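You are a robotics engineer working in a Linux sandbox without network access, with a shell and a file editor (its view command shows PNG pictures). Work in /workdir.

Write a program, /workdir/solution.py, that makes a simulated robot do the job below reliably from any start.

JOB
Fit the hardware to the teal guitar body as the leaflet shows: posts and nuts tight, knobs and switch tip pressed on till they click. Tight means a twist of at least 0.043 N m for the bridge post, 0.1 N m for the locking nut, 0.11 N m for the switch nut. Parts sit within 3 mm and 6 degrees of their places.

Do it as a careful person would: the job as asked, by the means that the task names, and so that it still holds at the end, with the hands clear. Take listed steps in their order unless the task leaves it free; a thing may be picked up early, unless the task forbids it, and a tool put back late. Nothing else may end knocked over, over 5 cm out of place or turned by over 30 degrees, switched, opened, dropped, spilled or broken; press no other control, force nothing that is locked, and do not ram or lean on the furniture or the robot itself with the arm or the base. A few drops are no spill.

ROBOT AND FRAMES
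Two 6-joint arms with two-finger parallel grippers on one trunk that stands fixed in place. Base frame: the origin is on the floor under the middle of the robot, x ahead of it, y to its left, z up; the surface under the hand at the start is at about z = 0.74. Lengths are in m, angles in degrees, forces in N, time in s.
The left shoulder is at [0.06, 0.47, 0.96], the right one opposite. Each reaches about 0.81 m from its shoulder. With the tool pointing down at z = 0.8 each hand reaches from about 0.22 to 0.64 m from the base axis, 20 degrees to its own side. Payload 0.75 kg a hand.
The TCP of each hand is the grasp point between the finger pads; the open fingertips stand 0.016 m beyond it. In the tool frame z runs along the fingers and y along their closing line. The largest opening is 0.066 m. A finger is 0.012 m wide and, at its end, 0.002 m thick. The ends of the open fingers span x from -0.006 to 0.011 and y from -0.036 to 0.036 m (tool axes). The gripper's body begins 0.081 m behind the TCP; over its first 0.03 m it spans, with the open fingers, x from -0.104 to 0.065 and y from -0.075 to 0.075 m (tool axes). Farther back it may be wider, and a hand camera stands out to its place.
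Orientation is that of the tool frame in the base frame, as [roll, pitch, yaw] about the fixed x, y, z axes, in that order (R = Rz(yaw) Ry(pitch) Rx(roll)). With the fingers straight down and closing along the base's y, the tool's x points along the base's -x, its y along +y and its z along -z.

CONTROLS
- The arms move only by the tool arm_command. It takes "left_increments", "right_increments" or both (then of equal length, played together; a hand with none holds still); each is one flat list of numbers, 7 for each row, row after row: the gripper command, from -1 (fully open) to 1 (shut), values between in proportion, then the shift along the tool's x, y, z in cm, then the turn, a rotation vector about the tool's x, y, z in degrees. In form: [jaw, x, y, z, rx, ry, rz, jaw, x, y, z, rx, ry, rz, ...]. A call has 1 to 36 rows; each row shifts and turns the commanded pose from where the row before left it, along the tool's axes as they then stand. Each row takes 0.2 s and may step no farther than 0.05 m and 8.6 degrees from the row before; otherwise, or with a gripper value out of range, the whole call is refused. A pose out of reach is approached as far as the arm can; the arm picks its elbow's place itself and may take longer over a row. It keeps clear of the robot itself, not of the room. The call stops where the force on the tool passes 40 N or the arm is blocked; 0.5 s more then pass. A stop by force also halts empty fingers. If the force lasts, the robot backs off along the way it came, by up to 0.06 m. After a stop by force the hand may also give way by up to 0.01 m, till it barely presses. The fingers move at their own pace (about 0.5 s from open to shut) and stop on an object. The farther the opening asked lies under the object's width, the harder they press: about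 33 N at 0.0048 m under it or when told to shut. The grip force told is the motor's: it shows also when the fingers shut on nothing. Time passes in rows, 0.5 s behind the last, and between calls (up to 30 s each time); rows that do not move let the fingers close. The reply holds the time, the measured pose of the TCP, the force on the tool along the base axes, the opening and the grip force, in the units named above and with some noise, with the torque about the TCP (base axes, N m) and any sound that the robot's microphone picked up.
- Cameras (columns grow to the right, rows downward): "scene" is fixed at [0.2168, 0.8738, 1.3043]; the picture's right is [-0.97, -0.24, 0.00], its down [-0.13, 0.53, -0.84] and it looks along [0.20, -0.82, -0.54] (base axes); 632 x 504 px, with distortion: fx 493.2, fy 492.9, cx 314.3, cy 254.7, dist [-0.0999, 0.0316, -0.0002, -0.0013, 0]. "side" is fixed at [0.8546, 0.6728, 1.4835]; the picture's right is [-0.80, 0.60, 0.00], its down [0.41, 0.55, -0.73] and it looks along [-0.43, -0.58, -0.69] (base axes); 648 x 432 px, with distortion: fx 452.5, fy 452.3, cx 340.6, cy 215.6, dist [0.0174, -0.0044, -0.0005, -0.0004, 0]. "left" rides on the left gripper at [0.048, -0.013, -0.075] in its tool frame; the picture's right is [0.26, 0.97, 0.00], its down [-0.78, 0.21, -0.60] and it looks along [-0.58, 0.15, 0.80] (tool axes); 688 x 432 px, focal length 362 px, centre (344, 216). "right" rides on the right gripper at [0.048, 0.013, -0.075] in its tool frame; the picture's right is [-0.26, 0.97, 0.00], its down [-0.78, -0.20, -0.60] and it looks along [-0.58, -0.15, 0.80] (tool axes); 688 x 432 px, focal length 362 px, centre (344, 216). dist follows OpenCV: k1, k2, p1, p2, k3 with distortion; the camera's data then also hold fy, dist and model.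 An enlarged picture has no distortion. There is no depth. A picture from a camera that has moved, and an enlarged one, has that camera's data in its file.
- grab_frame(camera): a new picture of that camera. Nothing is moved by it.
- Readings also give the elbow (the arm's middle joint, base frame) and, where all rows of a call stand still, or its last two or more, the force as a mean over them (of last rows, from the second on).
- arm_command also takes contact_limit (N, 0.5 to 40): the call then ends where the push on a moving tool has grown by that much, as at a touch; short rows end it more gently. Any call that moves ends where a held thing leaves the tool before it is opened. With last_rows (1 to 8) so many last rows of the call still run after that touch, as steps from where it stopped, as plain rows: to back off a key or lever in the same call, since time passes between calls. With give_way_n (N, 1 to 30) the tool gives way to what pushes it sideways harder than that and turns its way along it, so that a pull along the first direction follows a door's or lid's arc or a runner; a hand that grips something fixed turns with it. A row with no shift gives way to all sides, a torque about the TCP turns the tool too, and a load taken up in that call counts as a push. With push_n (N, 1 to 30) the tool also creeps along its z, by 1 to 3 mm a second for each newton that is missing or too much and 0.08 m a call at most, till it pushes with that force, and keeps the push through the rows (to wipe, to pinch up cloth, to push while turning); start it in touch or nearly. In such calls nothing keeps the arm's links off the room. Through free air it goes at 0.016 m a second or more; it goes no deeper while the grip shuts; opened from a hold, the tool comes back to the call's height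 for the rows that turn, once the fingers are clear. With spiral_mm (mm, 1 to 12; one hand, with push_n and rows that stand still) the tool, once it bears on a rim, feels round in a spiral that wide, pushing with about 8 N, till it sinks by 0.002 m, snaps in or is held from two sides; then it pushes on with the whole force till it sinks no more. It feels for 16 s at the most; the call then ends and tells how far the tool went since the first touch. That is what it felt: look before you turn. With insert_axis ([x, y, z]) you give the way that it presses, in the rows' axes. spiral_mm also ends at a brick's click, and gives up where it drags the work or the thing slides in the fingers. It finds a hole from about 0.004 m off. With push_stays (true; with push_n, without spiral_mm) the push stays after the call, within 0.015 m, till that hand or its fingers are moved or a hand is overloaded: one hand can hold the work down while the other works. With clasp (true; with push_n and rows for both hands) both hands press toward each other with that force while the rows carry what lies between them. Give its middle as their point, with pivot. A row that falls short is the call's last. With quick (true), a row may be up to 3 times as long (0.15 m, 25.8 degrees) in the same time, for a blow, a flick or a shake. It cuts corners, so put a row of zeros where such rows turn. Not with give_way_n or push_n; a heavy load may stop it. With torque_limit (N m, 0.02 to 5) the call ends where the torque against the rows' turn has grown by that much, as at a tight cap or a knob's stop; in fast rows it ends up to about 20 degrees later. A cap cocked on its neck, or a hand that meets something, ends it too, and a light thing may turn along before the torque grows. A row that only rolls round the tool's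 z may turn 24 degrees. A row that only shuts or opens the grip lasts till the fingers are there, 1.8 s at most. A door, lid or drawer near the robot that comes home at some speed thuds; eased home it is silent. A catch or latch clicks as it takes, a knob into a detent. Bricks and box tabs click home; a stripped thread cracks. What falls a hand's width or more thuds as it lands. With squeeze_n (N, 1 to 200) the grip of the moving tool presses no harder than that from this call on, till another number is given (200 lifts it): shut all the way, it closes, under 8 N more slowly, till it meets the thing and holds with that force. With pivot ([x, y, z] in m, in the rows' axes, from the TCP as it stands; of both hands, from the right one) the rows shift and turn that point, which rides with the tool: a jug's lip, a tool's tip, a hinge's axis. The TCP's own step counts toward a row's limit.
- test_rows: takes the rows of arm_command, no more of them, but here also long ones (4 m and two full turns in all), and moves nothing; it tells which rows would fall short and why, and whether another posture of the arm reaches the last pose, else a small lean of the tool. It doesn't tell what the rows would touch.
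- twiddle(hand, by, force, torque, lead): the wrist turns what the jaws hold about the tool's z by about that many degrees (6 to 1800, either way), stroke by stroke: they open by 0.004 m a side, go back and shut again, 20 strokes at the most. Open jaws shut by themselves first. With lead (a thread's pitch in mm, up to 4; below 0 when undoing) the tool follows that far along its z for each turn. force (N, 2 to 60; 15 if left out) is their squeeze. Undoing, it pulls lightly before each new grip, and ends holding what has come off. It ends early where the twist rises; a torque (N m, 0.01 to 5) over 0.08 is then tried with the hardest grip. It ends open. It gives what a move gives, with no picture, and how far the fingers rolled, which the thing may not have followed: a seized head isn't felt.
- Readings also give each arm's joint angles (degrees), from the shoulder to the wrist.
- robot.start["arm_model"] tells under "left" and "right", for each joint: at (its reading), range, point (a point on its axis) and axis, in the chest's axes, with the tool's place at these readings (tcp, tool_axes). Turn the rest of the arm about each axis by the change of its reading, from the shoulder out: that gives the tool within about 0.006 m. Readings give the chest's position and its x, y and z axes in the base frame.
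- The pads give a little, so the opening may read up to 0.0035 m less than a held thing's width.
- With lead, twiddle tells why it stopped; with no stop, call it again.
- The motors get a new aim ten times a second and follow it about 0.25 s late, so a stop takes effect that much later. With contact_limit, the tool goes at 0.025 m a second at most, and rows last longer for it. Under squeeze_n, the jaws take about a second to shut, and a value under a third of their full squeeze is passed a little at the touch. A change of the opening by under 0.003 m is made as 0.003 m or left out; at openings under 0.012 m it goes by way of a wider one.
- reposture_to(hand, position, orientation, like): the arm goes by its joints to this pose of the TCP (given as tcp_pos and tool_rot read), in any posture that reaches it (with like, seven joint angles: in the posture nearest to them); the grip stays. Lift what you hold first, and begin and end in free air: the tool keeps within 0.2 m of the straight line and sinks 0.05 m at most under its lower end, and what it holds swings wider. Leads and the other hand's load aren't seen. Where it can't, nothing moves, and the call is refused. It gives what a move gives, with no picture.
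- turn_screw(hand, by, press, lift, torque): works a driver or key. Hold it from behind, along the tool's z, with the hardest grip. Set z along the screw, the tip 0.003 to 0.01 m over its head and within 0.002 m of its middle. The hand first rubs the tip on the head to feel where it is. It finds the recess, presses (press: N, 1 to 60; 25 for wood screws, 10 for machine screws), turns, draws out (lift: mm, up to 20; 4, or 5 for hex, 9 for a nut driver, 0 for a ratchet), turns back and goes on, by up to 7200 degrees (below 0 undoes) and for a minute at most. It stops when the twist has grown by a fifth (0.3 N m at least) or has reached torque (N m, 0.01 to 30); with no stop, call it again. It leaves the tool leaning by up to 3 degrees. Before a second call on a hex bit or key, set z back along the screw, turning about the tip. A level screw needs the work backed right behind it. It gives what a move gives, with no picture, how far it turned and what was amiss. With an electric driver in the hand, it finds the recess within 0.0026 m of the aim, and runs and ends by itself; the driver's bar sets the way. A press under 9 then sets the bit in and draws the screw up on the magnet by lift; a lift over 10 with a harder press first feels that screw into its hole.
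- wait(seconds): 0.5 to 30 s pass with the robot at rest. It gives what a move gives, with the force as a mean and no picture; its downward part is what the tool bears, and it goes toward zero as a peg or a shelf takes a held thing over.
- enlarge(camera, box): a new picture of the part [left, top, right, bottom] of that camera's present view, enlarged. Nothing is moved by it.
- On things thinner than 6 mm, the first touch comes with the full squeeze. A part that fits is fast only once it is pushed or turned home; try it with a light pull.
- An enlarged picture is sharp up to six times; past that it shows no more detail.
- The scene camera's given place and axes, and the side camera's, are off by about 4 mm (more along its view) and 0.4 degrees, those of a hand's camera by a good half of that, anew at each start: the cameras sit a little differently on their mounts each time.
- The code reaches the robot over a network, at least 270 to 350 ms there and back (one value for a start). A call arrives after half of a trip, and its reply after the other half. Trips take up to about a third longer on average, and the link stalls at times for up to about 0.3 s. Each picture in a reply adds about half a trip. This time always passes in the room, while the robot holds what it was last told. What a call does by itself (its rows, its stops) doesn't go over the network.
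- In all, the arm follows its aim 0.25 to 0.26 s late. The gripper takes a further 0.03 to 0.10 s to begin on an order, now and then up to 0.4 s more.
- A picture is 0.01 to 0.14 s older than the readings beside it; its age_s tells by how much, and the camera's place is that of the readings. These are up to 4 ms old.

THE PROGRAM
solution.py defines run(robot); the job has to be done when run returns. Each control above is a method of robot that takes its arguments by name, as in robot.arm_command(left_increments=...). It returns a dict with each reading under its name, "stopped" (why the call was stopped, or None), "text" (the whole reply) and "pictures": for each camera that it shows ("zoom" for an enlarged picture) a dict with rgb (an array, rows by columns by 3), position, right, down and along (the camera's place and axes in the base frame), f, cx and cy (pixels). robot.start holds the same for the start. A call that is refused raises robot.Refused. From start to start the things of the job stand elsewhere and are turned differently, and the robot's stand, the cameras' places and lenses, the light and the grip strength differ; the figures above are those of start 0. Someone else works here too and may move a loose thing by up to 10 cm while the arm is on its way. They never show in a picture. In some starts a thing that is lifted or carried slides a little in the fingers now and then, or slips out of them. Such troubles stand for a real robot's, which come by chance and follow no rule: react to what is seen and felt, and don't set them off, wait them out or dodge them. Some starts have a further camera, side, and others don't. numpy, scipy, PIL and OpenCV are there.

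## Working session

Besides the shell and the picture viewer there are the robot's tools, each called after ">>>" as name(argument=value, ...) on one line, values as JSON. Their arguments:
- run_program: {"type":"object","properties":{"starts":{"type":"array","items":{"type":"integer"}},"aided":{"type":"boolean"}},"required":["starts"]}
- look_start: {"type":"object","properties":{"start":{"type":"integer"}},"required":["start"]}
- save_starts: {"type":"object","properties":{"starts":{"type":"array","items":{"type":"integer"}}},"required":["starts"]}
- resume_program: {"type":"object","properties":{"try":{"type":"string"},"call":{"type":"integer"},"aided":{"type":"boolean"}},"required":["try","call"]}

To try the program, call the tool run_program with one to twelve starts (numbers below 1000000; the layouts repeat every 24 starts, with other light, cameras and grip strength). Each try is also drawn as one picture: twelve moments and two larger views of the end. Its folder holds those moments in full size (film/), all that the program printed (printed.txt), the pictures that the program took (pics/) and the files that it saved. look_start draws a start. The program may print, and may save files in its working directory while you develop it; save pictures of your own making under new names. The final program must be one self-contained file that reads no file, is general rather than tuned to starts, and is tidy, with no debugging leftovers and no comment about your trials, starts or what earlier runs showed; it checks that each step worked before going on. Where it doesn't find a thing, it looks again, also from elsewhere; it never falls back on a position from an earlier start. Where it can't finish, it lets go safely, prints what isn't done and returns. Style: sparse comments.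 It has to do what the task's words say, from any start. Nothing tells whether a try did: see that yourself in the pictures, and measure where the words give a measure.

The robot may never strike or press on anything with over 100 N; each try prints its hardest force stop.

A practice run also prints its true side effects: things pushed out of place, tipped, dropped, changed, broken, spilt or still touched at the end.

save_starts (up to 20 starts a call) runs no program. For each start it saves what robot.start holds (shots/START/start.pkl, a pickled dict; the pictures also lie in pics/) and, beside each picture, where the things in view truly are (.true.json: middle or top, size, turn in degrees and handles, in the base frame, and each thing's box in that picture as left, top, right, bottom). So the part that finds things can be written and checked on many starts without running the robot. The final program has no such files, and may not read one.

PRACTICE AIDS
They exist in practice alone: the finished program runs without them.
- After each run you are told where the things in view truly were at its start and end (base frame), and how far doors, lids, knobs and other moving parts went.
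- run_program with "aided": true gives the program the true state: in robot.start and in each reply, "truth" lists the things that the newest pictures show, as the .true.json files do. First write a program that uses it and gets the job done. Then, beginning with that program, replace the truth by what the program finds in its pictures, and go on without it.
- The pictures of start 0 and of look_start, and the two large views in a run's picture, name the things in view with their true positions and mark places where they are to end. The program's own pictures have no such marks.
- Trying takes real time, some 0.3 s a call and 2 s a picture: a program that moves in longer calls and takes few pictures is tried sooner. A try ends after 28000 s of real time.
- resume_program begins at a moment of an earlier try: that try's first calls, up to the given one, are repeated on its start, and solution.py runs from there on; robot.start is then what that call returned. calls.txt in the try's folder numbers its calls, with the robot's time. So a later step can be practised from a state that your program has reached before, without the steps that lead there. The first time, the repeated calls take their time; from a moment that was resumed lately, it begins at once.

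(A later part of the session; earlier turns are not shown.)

```bash
cd /workdir; cat src/p9_skills.py
```

```text
# ---------------------------------------------------------------- taking up

def descent(tool):
    """Straight down, but along the fingers' faces."""
    return unit(tool.R[:, 1] * tool.R[2, 1] - UP)


def lowest_fingertip(tool, opening):
    return min((tool @ corners)[:, 2].min() for corners in both_fingers(blade(0), opening))


def clearance(part, tool):
    """How far the hand has to back off to have its fingertips above a part."""
    return max((part.pose @ part.kind.shape.corners)[:, 2].max() - lowest_fingertip(tool, part.width), 0) + 2 * MM


def roomy_opening(obstacles, width, tools):
    """The widest opening that the fingers have room for in all these poses, with a margin."""
    snug = min(finger_gap(obstacles, obstacles.close, tools, width).min() - 0.3 * MM, 0.5 * MM)
    for gap in (7 * MM, 5.5 * MM, 4 * MM):
        if finger_gap(obstacles, obstacles.near, tools, width + 2 * gap).min() > snug:
            return min(width + 2 * gap, WIDE)
    return width + 5.5 * MM


def home(arm, point, goal, way, gate, tolerance, beyond=1.):
    """Brings a point of the tool along way to goal or so far beyond, having it on line by the time that it is gate short of it."""
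    for step in range(16):
        miss = goal - arm.tool() @ point
        left, aside = miss @ way, miss - way * (miss @ way)
        slack = max(1, step / 5)
        lined_up = norm(aside) < tolerance * slack or gate > 0 and left < gate - 2.5 * MM
        if -beyond < left < 0.7 * MM * slack and lined_up:
            return
        ahead = min(left, left / 2 + 2 * MM, 7 * MM) if lined_up else min(left - gate, (left - gate) / 2 + 1.5 * MM, 7 * MM)
        arm.nudge(point, aside + way * ahead, way, give=1.5 * MM / slack ** 2)
        strain, miss = arm.strain(), goal - arm.tool() @ point
        if strain @ way > 2.5 * MM and -beyond < miss @ way < 2 * MM:
            return
        if strain @ way > 6 * MM:
            require(arm.force @ way > -4, 'something is in the way')
            arm.reset()
        elif norm(np.cross(strain, way)) > 3.5 * MM:
            arm.relax()
            if norm(miss) < 2.5 * MM:
                return
    raise Trouble('the hand did not get there')


def set_yaw(arm, pose, tolerance):
    line(arm, pose)
    for _ in range(3):
        if abs(rotvec(pose.R @ arm.tool().R.T)[2]) > rad(tolerance):
            line(arm, pose)


def spot(arm, part, reach, height):
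    """Looks for a part within reach of where it should lie and about so far off its height; gives its pose and the match."""
    shape, found = part.kind.shape, []
    picture, ways = arm.look(part.middle(), shape.radius + 0.012), level_freedom(3.5 * MM, height, 6)
    ray = unit(part.middle() - picture.pose.p)
    for model in [shape] + ([] if part.kind.round else [Drawn(shape.curves[0])]):
        slid = slide(picture, model, part.pose, reach, max(0.45 * MM, shape.radius / 70))[1]
        for pose in [part.pose] + [slid + ray * k * height for k in (0, -2, 2)]:
            pose, match, _ = fit([picture], model, pose, ways, (1, 0.7, 0.5, 0.3, 0.2), pivot=part.middle(pose))
            found.append((pose, match - 0.15 * (model is not shape) - 10 * norm(pose.p - part.pose.p)))
    return max(found, key=lambda f: f[1])


def holding(arm, part):
    return min(part.width, part.kind.width) - 5 * MM < arm.opening < part.width + 3 * MM


def centred(part, grip, share=1., slip=0.):
    """A part's pose in the tool's frame once the fingers have centred it and by that share squared it up, after a slip along its length."""
    y, k = np.array([0, 1., 0]), abs(grip.R[1]).argmax()
    if part.kind.round:
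        pinch, facing = part.middle(grip), unit(y - grip.axis * grip.axis[1])
    else:
        pinch, facing = part.pinch + (slip, 0, 0), grip.R[:, k] * np.sign(grip.R[1, k])
        if part.across:
            rim = resample(part.kind.shape.curves[0] * MM, MM)[0]
            walls = rim[np.argsort(abs(rim[:, 0] - pinch[0]))[:12], 1]
            pinch[1] += share * ((walls.max() + walls.min()) / 2 - pinch[1])
            facing = grip.R[:, 1] * np.sign(grip.R[1, 1])
        grip += grip.R[:, 0] * -slip
        pinch = grip @ pinch
    swing = np.cross(facing, y)
    return grip.turned(turn(share * unit(swing) * np.arcsin(min(norm(swing), 1))), pinch) + -y * pinch[1]


def check_load(arm):
    """Measures how the part sits between the fingers."""
    part, shape = arm.held, arm.held.kind.shape
    require(holding(arm, part), 'the %s is not in the hand' % part.kind.name)
    picture = arm.look(part.middle(arm.tool() @ part.grip), shape.radius + 0.008, at_load=True)
    (x, y, z), pivot, loose = picture.tool.R.T, picture.tool @ (PAD - UP * 3 * MM), 5 if part.askew else 1
    ways = freedom(('shift', x, 2 * MM), ('shift', y, 0.3 * MM * loose), ('shift', z, 1.5 * MM),
                   ('turn', x, 0.8 * loose), ('turn', y, 4), ('turn', z, 0.4 * loose))
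    found = []

    def consider(pose, doubt):
        pose, match, _ = fit([picture], shape, pose, ways, (2, 1.4) * part.askew + (1, 0.7, 0.5, 0.3, 0.2), pivot=pivot)
        found.append((pose, match - doubt))
        found.sort(key=lambda f: -f[1])

    for share in (0, 0.35, 0.7, 1) if part.askew else (1,):
        consider(picture.tool @ centred(part, part.grip, share), 0)
    for swing, slip in itertools.product((0, -12, 12, -25, 25, -45, 45), (0,) if part.kind.round else (0, -0.016, 0.016, -0.03, 0.03)):
        if found[0][1] < (0.45 if slip else 0.55):
            pose = (picture.tool @ centred(part, part.grip, 1, slip)).turned(turn(y * rad(swing)), pivot)
            moved, ray = slide(picture, shape, pose, 0.008)[1].p - pose.p, unit(pose.p - picture.pose.p)
            consider(pose + (moved - y * (moved @ y) - ray * (moved @ ray)), abs(swing) / 400 + abs(slip) + 0.03)
    pose = found[0][0]
    if part.kind.round and len(part.kind.sides) == 1:
        consider(pose @ part.kind.over, 0.07)
    for slip in () if part.kind.round else np.array([-10, -6.5, -3, 3, 6.5, 10]) * MM:
        consider(pose + pose.R[:, 0] * slip, 0.02 + 3 * abs(slip))
    pose, match = found[0]
    part.grip = picture.tool.inv @ pose if match > 0.33 else centred(part, part.grip)
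    part.pinch = part.grip.inv @ (PAD - UP * 3 * MM)
    return match


def pick(world, part, arm, stance, hand, width):
    part.pose, part.width, part.pinch = stance, width, hand @ PAD
    part.askew, part.across = bool(part.kind is GUARDS or abs(hand.R[:, 1]).max() < 0.999), abs(hand.R[1, 1]) > 0.4
    goal = stance @ hand
    way, gate, obstacles = descent(goal), clearance(part, goal), world.obstacles(part)
    approach(arm, goal + way * -(gate + 0.02), world.obstacles(), roomy_opening(obstacles, width, goal[None]))
    gaps = [finger_gap(o, o.close, goal[None], opening)[0] for o, opening in ((obstacles, width), (world.obstacles(), width + 6 * MM))]
    shallow, flush = gate < 5.5 * MM, gate < 7 * MM and min(gaps) < 1.2 * MM
    try:
        (pose, match), fresh, part.just_seen = spot(arm, part, 0.008, 1.8 * MM), part.just_seen, False
        if match > 0.33 and norm(part.middle(pose) - part.middle()) < 6 * MM:
            part.pose, goal = pose, pose @ hand
        else:
            world.vain_grasps.append(part.middle())
            require(fresh and match > 0.2, 'the %s is not where it was' % part.kind.name)
        set_yaw(arm, goal + way * -(gate + 6 * MM), 3)
        deeper = goal.axis * (2 * MM, 2 * MM, 0) + way * MM * (shallow and not flush)
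        home(arm, PAD, goal @ PAD + deeper, way, gate, 1.2 * MM, 1.6 * MM)
        if flush:
            touch_down(arm, goal.R)
        arm.grip(0., squeeze_n=part.kind.squeeze)
        if not holding(arm, part):
            world.vain_grasps.append(part.middle())
            raise Trouble('the fingers missed the %s' % part.kind.name)
        arm.held, part.grip = part, centred(part, arm.tool().inv @ part.pose, not part.askew)
        part.width = arm.opening + MM if part.askew and not part.kind.round else width
    finally:
        part.lose()
    line(arm, arm.tool() + UP * 0.03, 0)
    check_load(arm)


# ---------------------------------------------------------------- setting down

def let_go(arm, obstacles):
    if norm(arm.strain()) > 2 * MM:
        arm.relax()
    part, tool = arm.held, arm.tool()
    arm.grip(roomy_opening(obstacles, part.width, tool[None]))
    arm.held, part.pose = None, tool @ part.grip


def back_off(arm, part):
    tool = arm.tool()
    line(arm, tool + descent(tool) * -(clearance(part, tool) + 0.018), 0, 4 * MM)


def aim_by(world, arm, place, goal):
    """Goes to where the place's marks show past the load; gives by how much they stand off where they were thought to be."""
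    obstacles = world.obstacles()
    X = np.vstack([(pose @ shape.edges(UP, 2 * MM)[0])[::2] for shape, pose in place.marks] or [place.pose.p])
    steps = np.arange(-60, 61, 10) * MM
    shifts = np.array(list(itertools.product(steps, steps, place.clear + np.array([12, 22, 35, 55]) * MM)))
    shifts = shifts[arm.room(arm.solve(goal + shifts)) > 2]
    require(len(shifts), 'the place is out of reach')
    poses = Pose(goal.p + shifts, np.tile(goal.R, (len(shifts), 1, 1)))
    shown = in_view(arm, poses, X, 4 * MM).mean(1) * bool(place.marks)
    cramped = np.clip(0.008 - obstacles.hand_gap(poses, arm.opening, arm.load()), 0, 1)
    approach(arm, poses[(norm(shifts, axis=1) + 20 * cramped - 0.15 * np.minimum(shown, 0.9)).argmin()], obstacles)
    offsets, ways = [], level_freedom(3 * MM, MM)
    for shape, pose in place.marks:
        points = pose @ shape.edges(UP, MM)[0]
        picture = arm.look(points.mean(0), norm(points - points.mean(0), axis=1).max() + 0.008)
        fits = [fit([picture], shape, start, ways) for start in (pose, slide(picture, shape, pose, 3 * MM)[1])]
        fits.append(fit([picture], shape, slide(picture, shape, pose, 3.5 * MM, 0.2 * MM, 0.5 * MM)[1], ways, (0.3, 0.2, 0.15)))
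        found, match, shown = max(fits, key=lambda f: f[1] - 30 * norm(f[0].p - pose.p))
        if match > 0.45 and match * shown > 0.16 and norm(found.p - pose.p) < 4 * MM:
            offsets.append(found.p - pose.p)
    offset = np.mean(offsets or [np.zeros(3)], 0)
    if place.marks and not world.body_checked and (not offsets or norm(offset[:2]) > 2.8 * MM):
        follow_body(world, arm)
        raise Trouble('the place does not show where it should be')
    return offset


def sink(arm, point, goal, guided=0.):
    """Lowers a point of the tool toward goal till it meets something; from the height guided above goal on it follows its guide."""
    for step in range(20):
        miss, load = goal - arm.tool() @ point, -arm.strain()[2]
        if miss[2] > -0.4 * MM or load > MM * (1 if arm.force[2] > 5 else 2):
            break
        down = min(-miss[2] + 0.3 * MM, 2.5 * MM if step < 2 or load > MM else 5 * MM)
        arm.nudge(point, miss * (1, 1, 0) * (load < MM and -miss[2] > guided) - UP * down, -UP, 0)


def bear(arm, point, R, force):
    """Pushes straight down with a point of the tool, giving way to the sides and keeping the tool's axes at R."""
    pose = Pose(arm.tool() @ point - R @ point - UP * MM * np.sign(force), R)
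    require(not arm.move([arm.reach(pose)], push=force)['stopped'], 'the hand was stopped')


def touch_down(arm, R):
    """Lets the fingertips down till they rest on something."""
    before = arm.tool() @ PAD
    bear(arm, PAD, R, 2)
    if (before - arm.tool() @ PAD)[2] > 1.5 * MM:
        bear(arm, PAD, R, 2)


def settle(arm, point, goal, R):
    """Lets the load find its way down a guide under a light push; returns how far above goal it stays."""
    miss, idle = arm.tool() @ point - goal, 0
    while miss[2] > 0.8 * MM and norm(miss[:2]) < 4 * MM and idle < 2:
        bear(arm, point, R, 2 + 2.5 * idle)
        before, miss = miss, arm.tool() @ point - goal
        idle = idle + 1 if before[2] - miss[2] < 0.6 * MM else 0
    return miss[2]


def stir(arm, point, goal):
    """Circles the hand about the wrist while its load bears on a rim; returns whether the load then dropped."""
    rest, start, wrist = arm.aim, arm.tool() @ point, arm.skeleton(arm.aim)[1]
    aim, centre, here = arm.forward(rest), np.zeros(3), start
    lever = aim @ point - wrist
    for half in range(8):
        angles = 180 * half + np.arange(30, 181, 30.)
        shifts = centre + heading(angles) * (2 + angles[:, None] / 200) * MM
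        poses = aim.turned(turn(np.cross(lever, shifts) / (lever @ lever) + np.outer(np.sin(rad(0.7 * angles)), UP * rad(1))), wrist)
        require(not arm.play(arm.inverse(poses + (aim @ point + shifts - poses @ point)))['stopped'], 'the hand was stopped')
        before, here = here, arm.tool() @ point
        centre += (goal - (before + here) / 2) * (0.7, 0.7, 0)
        if here[2] < start[2] - 1.3 * MM or norm((here - goal)[:2]) > 3 * MM:
            break
    arm.play([arm.inverse(aim + (here - start) * (1, 1, 0))] * 2)
    return (arm.tool() @ point)[2] < start[2] - MM


def put(world, arm, place, rng):
    """Sets the held part on its place, or on its guide as far as it slides; the fingers stay shut."""
    part, kind, obstacles = arm.held, arm.held.kind, world.obstacles()
    cost = rate_place(arm, obstacles, kind, place, part.hold())[:, 0]
    require(np.isfinite(cost.min()), 'the %s cannot be set down as it is held' % kind.name)
    stance, grip = stances(kind, place.pose)[cost.argmin()], part.grip
    for attempt in range(4):
        offset = aim_by(world, arm, place, stance @ part.grip.inv)
        check_load(arm)
        require(norm(part.middle(part.grip) - part.middle(grip)) < 3 * MM and angle_between(part.grip.axis, grip.axis) < 7,
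                'the %s has shifted in the fingers' % kind.name)
        goal = (stance + offset + heading(rng.uniform(0, 360)) * attempt * 0.3 * MM) @ part.grip.inv
        point = goal.inv @ (place.pose.p + (goal @ part.grip).p - stance.p)
        fingers = max(-finger_gap(obstacles, obstacles.close, goal[None], part.width)[0], 0)
        goal += UP * fingers * (not place.entry)
        bottom = goal @ point
        set_yaw(arm, goal + UP * (place.clear + 9 * MM), 3 if kind.round or not place.entry else 0.6)
        if place.clear > place.entry:
            home(arm, point, bottom + UP * (place.clear + 2 * MM), -UP, 0, 1.5 * MM)
        home(arm, point, bottom + UP * (place.entry + 1.5 * MM), -UP, 0, 0.55 * MM if place.entry else 2 * MM)
        world.body_checked = False
        if not place.entry:
            sink(arm, point, bottom - UP * MM)
            return offset
        low = place.start - 1.5 * MM if place.finish else fingers
        sink(arm, point, bottom + UP * low, place.entry - low - 2 * MM)
        left = settle(arm, point, bottom + UP * low, goal.R)
        for _ in range(2):
            if left > 2.5 * MM and place.finish != 'screw' and stir(arm, point, bottom):
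                left = settle(arm, point, bottom + UP * low, goal.R)
            else:
                break
        if left < (3.7 + attempt if place.finish == 'screw' else 2.5) * MM and norm((arm.tool() @ point - bottom)[:2]) < 3.5 * MM:
            return offset
        lift_off(arm, place)
    raise Trouble('the %s does not go onto its place' % kind.name)


def lift_off(arm, place):
    """Draws the held part straight up off its guide."""
    arm.relax()
    lowest = (arm.tool() @ arm.load()[0])[:, 2].min()
    line(arm, arm.tool() + UP * max(place.pose.p[2] + place.clear + 0.012 - lowest, 5 * MM), 0, 4 * MM)


def restful_axes(part):
    """The hand's axes that bring a held part nearest to a sound rest; an overturned flat part then topples toward its base."""
    R = hand_axes(0, *np.array(list(itertools.product(np.arange(-45, 46, 5.), repeat=2))).T)
    attitude, incline = R @ part.grip.R, angle_between(R[..., 2], -UP)
    tilt, slope = angle_between(attitude[..., 2], UP), deg(np.arcsin(np.clip(abs(attitude[:, 2, 0]), 0, 1)))
    badness = abs(tilt[:, None] - part.kind.rests).min(1) + 3 * slope * (not part.kind.round) + 0.1 * incline
    return R[(badness + 999 * (incline > 52)).argmin()]


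def lay_down(world, arm):
    """Lays the held part down on a free spot nearby that is within easy reach."""
    part, obstacles, found = arm.held, world.obstacles(), []
    for R in about(2, rad(np.arange(0, 360, 30))) @ restful_axes(part):
        tool = Pose(R=R)
        pose = tool @ part.grip
        lowest = min((tool @ arm.load()[0])[:, 2].min(), lowest_fingertip(tool, part.width + 8 * MM))
        for spare in (0.024, 0.012, 0.004):
            spots = free_spots(world, obstacles, part.kind.shape, pose + -part.middle(pose), spare)[::7]
            if len(spots):
                tools = Pose(spots - (*part.middle(pose)[:2], lowest - MM), np.tile(R, (len(spots), 1, 1)))
                qs = arm.solve(tools)
                badness = norm(tools.p - arm.tool().p, axis=1) + 2 * np.maximum(norm((spots - arm.shoulder)[:, :2], axis=1) - 0.52, 0)
                badness += np.clip(1 - arm.room(qs) / 8, 0, 9) + (abs(qs[:, 3]) > rad(95)) + 0.001 / spare + 0.02 * abs(qs[:, 5] - arm.q[5])
                badness += obstacles.gap(obstacles.wide, tools, np.vstack([HAND, *both_fingers(FINGER[8:], part.width + 8 * MM)])) < 3 * MM
                found.append((badness.min(), tools[badness.argmin()]))
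    goal = min(found, key=lambda f: f[0])[1]
    approach(arm, goal + UP * 0.02, obstacles)
    sink(arm, PAD, goal @ PAD - UP * MM)
    let_go(arm, obstacles)
    back_off(arm, part)
    part.lose()


# ---------------------------------------------------------------- pressing and screwing

def press(arm, seat, clicks):
    """Pushes the held part down till more than so many clicks have been heard; returns whether they have."""
    point, R = arm.held.grip.p, arm.tool().R
    for force in np.arange(6, 27, 2.5):
        if arm.bot.clicks == clicks and (arm.tool() @ point)[2] > seat.pose.p[2] - 3 * MM:
            bear(arm, point, R, force)
    arm.relax()
    return arm.bot.clicks > clicks


def revolve(arm, tool, axis, angles, rise=0., push=0.):
    """Swings the hand through the pose tool turned clockwise by each angle round the upright through the point axis."""
    poses = tool.turned(about(2, -rad(angles)), axis) + np.outer(rise - PITCH * angles / 360, UP)
    require(not arm.move(arm.solve(poses), push=push)['stopped'], 'the hand was stopped')


def start_thread(world, arm, axis):
    """Turns the held part under a push; if the thread then holds it against a pull, returns the angle."""
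    obstacles, qs = world.obstacles(), arm.solve(arm.tool().turned(about(2, -rad(np.arange(5, 300, 5))), axis))
    gaps = finger_gap(obstacles, obstacles.close, arm.tool(qs), arm.held.width)
    arc = 5 * np.cumprod((arm.room(qs) > 1) & (gaps > -MM)).sum()
    revolve(arm, arm.tool(), axis, np.arange(0, arc + 1, 7.5), -0.5 * MM, 3)
    before = arm.tool()
    bear(arm, PAD, before.R, -3)
    caught = arm.tool().p[2] - before.p[2] < 2.2 * MM
    arm.relax()
    return arc if caught else None


def best_stroke(world, part, pose):
    """The arm, the hand's pose relative to the part's place and the angle for the longest sound stroke."""
    obstacles, kind, holds, found = world.obstacles(part), part.kind, Holds(part.kind.holds.group(), slack=0), []
    for arm in world.bot.arms:
        cost, q = rate(arm, obstacles, kind, pose, holds)
        cost, arc = cost[:360 // SPIN], arcs(cost, q)[:360 // SPIN]
        lean = angle_between(holds.hands.axis, -UP)
        badness = np.where(arc > 0, 250 / np.maximum(arc, 1) + holds.costs + 0.3 * cost + (lean / 40) ** 2, np.inf)
        spin, g = np.unravel_index(badness.argmin(), badness.shape)
        found.append((badness[spin, g], arm, (squared(kind, pose) @ kind.spins[spin] @ holds.hands[g]) + -pose.p, arc[spin, g]))
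    badness, *stroke = min(found, key=lambda f: f[0])
    require(np.isfinite(badness), 'the %s cannot be turned' % kind.name)
    return stroke


def screw(world, part, seat):
    """Turns a part down its thread, stroke by stroke, till the twist has again and again stood well over what is asked."""
    axis, due = np.r_[part.pose.p[:2], seat.pose.p[2]], 360 * seat.start / PITCH
    arm, hand, arc = best_stroke(world, part, Pose(axis))
    opening = roomy_opening(world.obstacles(part), part.width, (hand + axis).turned(about(2, -rad(np.arange(0, arc, 7.5))), axis) + UP * 4 * MM)
    way, gate = descent(hand), clearance(part, hand + part.pose.p)
    approach(arm, hand + (part.pose.p - way * (gate + 0.015)), world.obstacles(), opening)
    idle, peaks, misses = [0.06], 0, 0
    while True:
        part.pose = Pose(axis + UP * max(seat.start - PITCH * part.turned / 360, 0))
        home(arm, PAD, hand @ PAD + part.pose.p, way, gate, 1.3 * MM, 1.3 * MM)
        arm.grip(0., squeeze_n=part.kind.squeeze)
        tool, done, gate = arm.tool(), 0, 0
        core = tool.inv @ part.middle()
        while done < arc and peaks < 3 and holding(arm, part) and norm((arm.tool() @ core - axis)[:2]) < 4.5 * MM:
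            piece = min(arc - done, 100, max(20, due - 220 - part.turned))
            revolve(arm, tool, axis, done + np.linspace(0, piece, 2 + int(piece / 8))[1:], push=3 * (part.turned < 60))
            done, part.turned = done + piece, part.turned + piece
            if part.turned < due - 200:
                idle.append(arm.torque[2])
            else:
                peaks += holding(arm, part) and arm.torque[2] > np.clip(np.median(idle), 0.05, 0.1) + max(0.8 * seat.twist, 0.07)
        arm.grip(opening)
        misses = 0 if done else misses + 1
        if peaks >= 3 or misses > 2 or part.turned > due + 3 * 360:
            break
        revolve(arm, hand + part.pose.p, axis, np.r_[done, np.arange(done, 0, -7.5), 0], 4 * MM)
    back_off(arm, part)
    part.pose = Pose(axis)
    if misses > 2 or not shows_at(arm, part):
        part.lose()
    require(peaks >= 3, 'the %s does not get tight' % part.kind.name)
    part.fitted = True


def shows_at(arm, part):
    """Whether a part shows in the pose that it should have; takes the pose that it shows in."""
    pose, match = spot(arm, part, 0.005, 0.3 * MM)
    if match > 0.36:
        part.pose = pose
    return match > 0.36
```

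```bash
cd /workdir; cat src/pA_job.py; cat dev/x3.py
```

```text
# ---------------------------------------------------------------- the job

def seats(world):
    """Each kind with its place on the body, in the order of the leaflet."""
    def at(place, z=0., yaw=0.):
        return world.body @ Pose((np.array(place) + (0, 0, z)) * MM, about(2, rad(yaw)))

    for place in BUSHINGS:
        yield POSTS, Place(at(place, -5), 8, [(BUSHING, at(place))], 'screw', 4.5, 0.043)
    for place in STUDS:
        yield SPACERS, Place(at(place), 25, [(STUD, at(place))])
    yield TAILPIECES, Place(at(np.mean(STUDS, 0), 8), 17, [(Above(STUD, 9), at(place)) for place in STUDS])
    for place in STUDS:
        yield NUTS, Place(at(place, 19), 6, [(Above(STUD, 20), at(place))], 'screw', 5, 0.1)
    yield BRIDGES, Place(at(np.mean(BUSHINGS, 0), 7), 10, [(Above(POST, 10), at(place, -5)) for place in BUSHINGS])
    for place in CAVITIES:
        yield PICKUPS, Place(at(place, -11), 11, [(CAVITY, at(place))])
    for pose in [part.pose for part in world.parts if part.kind is PICKUPS]:
        yield RINGS, Place(pose + UP * 11 * MM, 15, [(PICKUP, pose)])
    yield GUARDS, Place(at(np.mean(GUARD_PINS, 0), 8, -90), 7.2, [(GUARD_PIN, at(place)) for place in GUARD_PINS])
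    for place in SWITCHES:
        yield WASHERS, Place(at(place), 7, [(SWITCH, at(place))], clear=21)
        yield SWITCH_NUTS, Place(at(place, 1.8), 6, [(Above(SWITCH, 3), at(place))], 'screw', 5.6, 0.11, clear=19.2)
    for place in POTS:
        yield KNOBS, Place(at(place, 3), 10, [(POT, at(place))], 'press', 3)
    for place in SWITCHES:
        yield TIPS, Place(at(place, 13), 8, [(Group((SWITCH, (0, 0, 0)), (SWITCH_NUT, (0, 0, 1.8))), at(place))], 'press', 5.8)


def sits(part, pose):
    """Whether a part lies in this pose."""
    poses = stances(part.kind, pose)
    turns = deg(norm(rotvec(poses.R @ part.pose.R.T), axis=1))
    tilts = angle_between(poses.axis, part.pose.axis) if part.kind.round else turns
    return ((tilts < 4) & (norm(poses.p - part.pose.p, axis=1) < 2 * MM)).any()


def on_thread(part, seat):
    """If a part stands on its thread, about how many degrees it has been turned down."""
    offset = part.middle() - part.middle(seat.pose)
    upright = angle_between(stances(part.kind, part.pose).axis, UP).min() < 12
    if seat.finish == 'screw' and upright and norm(offset[:2]) < 3 * MM and offset[2] < seat.start + 2.5 * MM:
        return 360 * max(seat.start - offset[2], 0) / PITCH


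def set_down(world, arm, place, is_seat, rng):
    """Puts the held part on a place, presses it home or starts it on its thread, lets go and looks at it."""
    part, clicks = arm.held, world.bot.clicks
    pose = place.pose + put(world, arm, place, rng)
    if place.finish == 'screw':
        part.turned = start_thread(world, arm, pose.p)
    if place.finish == 'press':
        part.fitted = press(arm, place, clicks)
    if place.finish and not part.fitted and part.turned is None:
        lift_off(arm, place)
        raise Trouble('the %s did not catch' % part.kind.name)
    let_go(arm, world.obstacles())
    poses = stances(part.kind, pose + UP * place.start * (place.finish == 'screw'))
    part.pose = poses[norm(rotvec(poses.R @ part.pose.R.T), axis=1).argmin()]
    back_off(arm, part)
    if place.finish == 'screw':
        part.pose = pose + UP * place.start
    elif shows_at(arm, part):
        part.fitted |= is_seat and sits(part, pose)
    elif not part.fitted:
        part.lose()


def advance(world, kind, seat, rng, daring):
    """Takes one step toward having a part of this kind on its seat; returns whether one is there."""
    parts = [part for part in world.parts if part.kind is kind and not part.fitted]
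    for arm in world.bot.arms:
        if arm.held:
            part, place = arm.held, plan_place(world, arm, seat, rng)
            if place is None:
                lay_down(world, arm)
            else:
                set_down(world, arm, place, place is seat, rng)
            return part.fitted
    for part in sorted(parts, key=lambda part: (part.turned is None, part.moved == 0, part.pose is None)):
        if part.pose is None:
            search(world, part)
            part.turned = on_thread(part, seat) if part.patience > 0 else None
            part.patience -= 1
        if part.turned is not None:
            screw(world, part, seat)
        elif not seat.finish and sits(part, seat.pose):
            part.fitted = True
        else:
            take = plan_take(world, part, seat, rng, daring + 0.15 * max(part.moved - 2, 0))
            if take is None:
                continue
            part.moved += 1
            pick(world, part, *take)
        return part.fitted
    for part in parts:
        part.lose()
    raise Trouble('there is no way to take the %s' % kind.name)


def fit_part(world, step, rng):
    """Does a step of the leaflet, by as many moves as it takes."""
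    failures = 0
    for _ in range(45):
        kind, seat = next(itertools.islice(seats(world), step, None))
        try:
            if advance(world, kind, seat, rng, 0.1 * failures):
                return
        except Trouble as trouble:
            failures += 1
            print('%s; trying again' % trouble)
            recover(world)
            if failures > 11:
                break
    raise Trouble('the %s is not fitted' % kind.name)


def recover(world):
    """Takes stock of the hands and lifts them clear."""
    for arm in world.bot.arms:
        if abs(arm.q - PARK).max() > 0.1:
            arm.reset()
            if arm.held:
                arm.held.stopover, arm.held.patience = None, arm.held.patience - 1
            if arm.held and not holding(arm, arm.held):
                arm.held.last, arm.held = arm.tool() @ arm.held.grip, None
            if not arm.held and arm.jaw == 1:
                arm.grip(min(arm.opening + 8 * MM, WIDE))
            arm.move(arm.reach(arm.tool() + np.outer(np.arange(1, 9), UP * 4 * MM)))


def withdraw(world):
    """Lays down what is still held and takes both hands clear."""
    for arm in world.bot.arms * 2:
        try:
            if arm.held:
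                lay_down(world, arm)
            if abs(arm.q - PARK).max() > 0.1:
                travel(arm, PARK, world.obstacles())
        except Trouble:
            recover(world)


def run(robot):
    bot, rng, world = Bot(robot), np.random.default_rng(0), None
    for _ in range(2):
        try:
            world = world or survey(bot)
        except Trouble as trouble:
            print(trouble)
    if world is None:
        print('Not done: nothing is fitted.')
        return
    try:
        for step in range(len(world.parts)):
            fit_part(world, step, rng)
        print('All parts are fitted.')
    except Trouble as trouble:
        print('Not done: %s. Left over: %s.' % (trouble, ', '.join(part.kind.name for part in world.parts if not part.fitted)))
    withdraw(world)

def fingerprint(start):
    return tuple(np.round(start['pictures']['scene']['position'], 3).tolist())
def shape_name(s):
    if isinstance(s, Above): return (shape_name(s.shape), s.z / MM)
    return next((k for k, v in globals().items() if v is s), None)
TAG = ['']
def brief(r):
    if isinstance(r, Kind): return r.name
    if isinstance(r, Pose): return 'P%s tilt %.1f yaw %.1f' % (np.round(r.p / MM, 1), angle_between(r.axis, UP), bearing(r.R[:, 0]))
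    if isinstance(r, Place): return 'Place(%s)' % brief(r.pose)
    if isinstance(r, Arm): return r.side
    if isinstance(r, (tuple, list)): return '(' + ', '.join(brief(x) for x in r) + ')'
    if isinstance(r, np.ndarray) and r.ndim: return str(np.round(r / MM, 2))
    if isinstance(r, (float, np.floating)): return '%.4g' % r
    return str(r)
def trace(name, extra=None):
    f = globals()[name]
    def g(*a, **k):
        TAG.append(name); t = NOW[0]
        try:
            r = f(*a, **k)
            say('  ' * (len(TAG) - 2) + name, '%.0fs' % (NOW[0] - t), '' if r is None else brief(r), extra(*a) if extra else '')
            return r
        except Trouble as e:
            say('  ' * (len(TAG) - 2) + name, 'TROUBLE', e); raise
        finally: TAG.pop()
    globals()[name] = g
def instrument():
    look, fit0, nudge = Arm.look, fit, Arm.nudge
    def look2(self, *a, **k):
        p = look(self, *a, **k)
        if TAG[-1] != 'take_bearings': p.idx = len(SHOTS); keep(TAG[-1], p, fits=[])
        return p
    Arm.look = look2
    def fit2(pictures, shape, *a, **k):
        r = fit0(pictures, shape, *a, **k)
        if len(pictures) == 1 and hasattr(pictures[0], 'idx'):
            SHOTS[pictures[0].idx]['fits'].append((shape_name(shape), r[0].p, r[0].R, r[1], r[2], a[0].p, a[0].R))
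        return r
    globals()['fit'] = fit2
    def nudge2(self, point, shift, *a, **k):
        p = self.tool() @ point; r = nudge(self, point, shift, *a, **k)
        say('          nudge', shift / MM, 'got', (self.tool() @ point - p) / MM, 'strain', self.strain() / MM, 'F', self.force); return r
    Arm.nudge = nudge2
    rev = revolve
    def revolve2(arm, tool, axis, angles, rise=0., push=0.):
        rev(arm, tool, axis, angles, rise, push)
        if rise <= 0: say('          revolve %.0f..%.0f' % (angles[0], angles[-1]), 'lag', deg(arm.aim - arm.q), 'tq %.3f' % arm.torque[2], arm.force, 'open %.1f sq %.0f' % (arm.opening / MM, arm.squeeze), 'at', (arm.tool() @ PAD - axis) / MM)
    globals()['revolve'] = revolve2
    bear0 = bear
    def bear2(arm, point, R, force):
        p = arm.tool() @ point; bear0(arm, point, R, force)
        say('          bear %.1f' % force, 'got', (arm.tool() @ point - p) / MM, 'z %.1f' % ((arm.tool() @ point)[2] / MM), 'turn', deg(rotvec(arm.tool().R @ R.T)), 'F', arm.force, 'lead', deg(arm.aim - arm.q))
    globals()['bear'] = bear2
    hand = lambda arm: 'q%s open %.1f sq %.0f' % (np.round(deg(arm.q)), arm.opening / MM, arm.squeeze)
    trace('spot', lambda arm, part, *a: 's%d was %s' % (len(SHOTS) - 1, brief(part.pose)))
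    trace('check_load', lambda arm: 's%d grip %s axis %s %s' % (len(SHOTS) - 1, (arm.held.grip.p - PAD) / MM, arm.held.grip.axis, hand(arm)))
    trace('aim_by', lambda *a: 's%d' % (len(SHOTS) - 1))
    trace('home', lambda arm, point, goal, *a: 'miss %s' % ((goal - arm.tool() @ point) / MM))
    trace('set_yaw', lambda arm, pose, *a: 'miss %s turn %s' % ((pose.p - arm.tool().p) / MM, deg(rotvec(pose.R @ arm.tool().R.T))))
    trace('travel', lambda arm, *a: arm.side + ' ' + hand(arm))
    trace('plan_take', lambda w, part, *a: part.kind.name)
    ass = assign
    def assign2(world, found):
        before = [p for p in world.parts if p.pose is None]; ass(world, found)
        say('      assign', len(found), 'top', [(k.name, round(m)) for m, p, k in sorted(found, key=lambda f: -f[0])[:2]], '->', [(p.kind.name, brief(Pose(p.middle(), p.pose.R))) for p in before if p.pose is not None])
    globals()['assign'] = assign2
    trace('follow_body', lambda w, arm: brief(w.body))
    for n in 'take_bearings touch_down settle plan_place stir lift_off lay_down inspect hunt sink put press start_thread pick set_down fit_part recover search examine best_stroke screw let_go'.split(): trace(n)
class Done(Exception): pass
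GROUPS = [(POSTS, BRIDGES), (SPACERS, TAILPIECES, NUTS), (PICKUPS, RINGS), (WASHERS, SWITCH_NUTS, TIPS)]
DEADLINE, DROP = [1e9], [0]
def name_of(kind): return [k for k, v in globals().items() if v is kind][0]
def dropping(rng):
    play0, set_down0 = Arm.play, set_down
    def play(self, path, **o):
        if not (DROP[0] == 2 and self.held): return play0(self, path, **o)
        DROP[0] = 0; rows = self.rows(path); n = int(np.clip(len(rows) * rng.uniform(0.45, 0.9), 3, 36)); rows = rows[:n]
        for r in rows[-2:]: r[0] = float(1 - 2 * min(self.opening + 0.02, WIDE) / WIDE)
        self.bot.call('arm_command', **{self.side + '_increments': np.ravel(rows).tolist()}); self.reset(); self.grip(0.)
        say('DROPPED', self.held.kind.name, brief(self.tool() @ self.held.grip)); return dict(stopped='dropped')
    def set_down2(world, arm, place, is_seat, rng):
        if not is_seat: return set_down0(world, arm, place, is_seat, rng)
        if not DROP[0]: raise Done
        part = arm.held; cost = rate_place(arm, world.obstacles(), part.kind, place, part.hold())[:, 0]
        goal = stances(part.kind, place.pose)[cost.argmin()] @ part.grip.inv + UP * (place.clear + 0.025) + heading(rng.uniform(0, 360)) * 0.03
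        DROP[0] = 2; travel(arm, arm.reach(goal), world.obstacles())
    Arm.play = play; globals()['set_down'] = set_down2
def drop_loop(world, rng):
    dropping(rng); steps = list({kind: i for i, (kind, _) in reversed(list(enumerate(seats(world))))}.items())
    steps += [s for s in steps if s[0] in (TAILPIECES, BRIDGES)]
    for i in rng.permutation(len(steps)):
        kind, step = steps[i]
        for trial in range(2):
            t = NOW[0]; DEADLINE[0] = t + 480; DROP[0] = 1; say('=====', name_of(kind), 'drop')
            try: fit_part(world, step, rng); say('RESULT', name_of(kind), 'fitted?', round(NOW[0] - t)); break
            except Done: say('RESULT', name_of(kind), 'ok', round(NOW[0] - t))
            except (Trouble, TimeoutError) as e: say('RESULT', name_of(kind), 'FAILED', round(NOW[0] - t), e); break
            finally: open('state_%d.bin' % NOW[1], 'wb').write(save_state(world)); dump()
            if NOW[0] > LIMIT - 300: break
        DEADLINE[0] = 1e9; DROP[0] = 0
        for arm in world.bot.arms:
            if arm.held:
                try: part = arm.held; lay_down(world, arm); part.fitted = True
                except Trouble: recover(world)
        for part in world.parts:
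            if part.kind is kind and part.pose is None and part.last is not None: part.pose = part.last
            if part.kind is kind: part.fitted = False; part.moved = 0
        if NOW[0] > LIMIT - 300: break
def main(robot):
    bot = Bot(robot); key = fingerprint(robot.start); n, tasks = TASKS.get(key, (-1, ['ALL']))
    instrument()
    if n in STATES:
        world = load_state(bot, base64.b64decode(STATES[n]))
        if 'resume' in tasks:
            for arm, jaw, aim, bias in zip(bot.arms, *[world.saved[k] for k in ('jaw', 'aim', 'bias')]): arm.jaw, arm.aim, arm.bias = jaw, aim, bias
        else:
            for arm in bot.arms: arm.reset(); arm.move([PARK])
    else:
        TAG.append('survey'); world = survey(bot); TAG.pop(); open('state.bin', 'wb').write(save_state(world))
        for p in world.parts: say(p.kind.name, None if p.pose is None else (p.middle() / MM, round(angle_between(p.pose.axis, UP))))
    rng = np.random.default_rng(0); call0 = Bot.call
    def limited(self, name, **kw):
        if NOW[0] > min(LIMIT, DEADLINE[0]) and name in ('enlarge', 'grab_frame'): raise TimeoutError
        return call0(self, name, **kw)
    Bot.call = limited; skip = []
    if 'DROPS' in tasks: drop_loop(world, np.random.default_rng(n + LIMIT))
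    for step in range(20):
        try: kind, seat = next(itertools.islice(seats(world), step, None))
        except Exception: break
        name = name_of(kind)
        if (tasks.count(name) or 'ALL' in tasks) and kind not in skip and NOW[0] < LIMIT:
            if name in tasks: tasks.remove(name)
            say('=====', name); t = NOW[0]; DEADLINE[0] = t + 750
            try: fit_part(world, step, rng); say('RESULT', name, 'ok', round(NOW[0] - t))
            except (Trouble, TimeoutError) as e:
                say('RESULT', name, 'FAILED', round(NOW[0] - t), e); DEADLINE[0] = 1e9; withdraw(world)
                skip += [kind] + [k for g in GROUPS if kind in g for k in g[g.index(kind):]]
            open('state_%d.bin' % NOW[1], 'wb').write(save_state(world)); dump()
    withdraw(world)
    import resource; r = resource.getrusage(resource.RUSAGE_SELF); say('USAGE', r.ru_maxrss // 1024, 'MB', round(r.ru_utime + r.ru_stime), 's')
```

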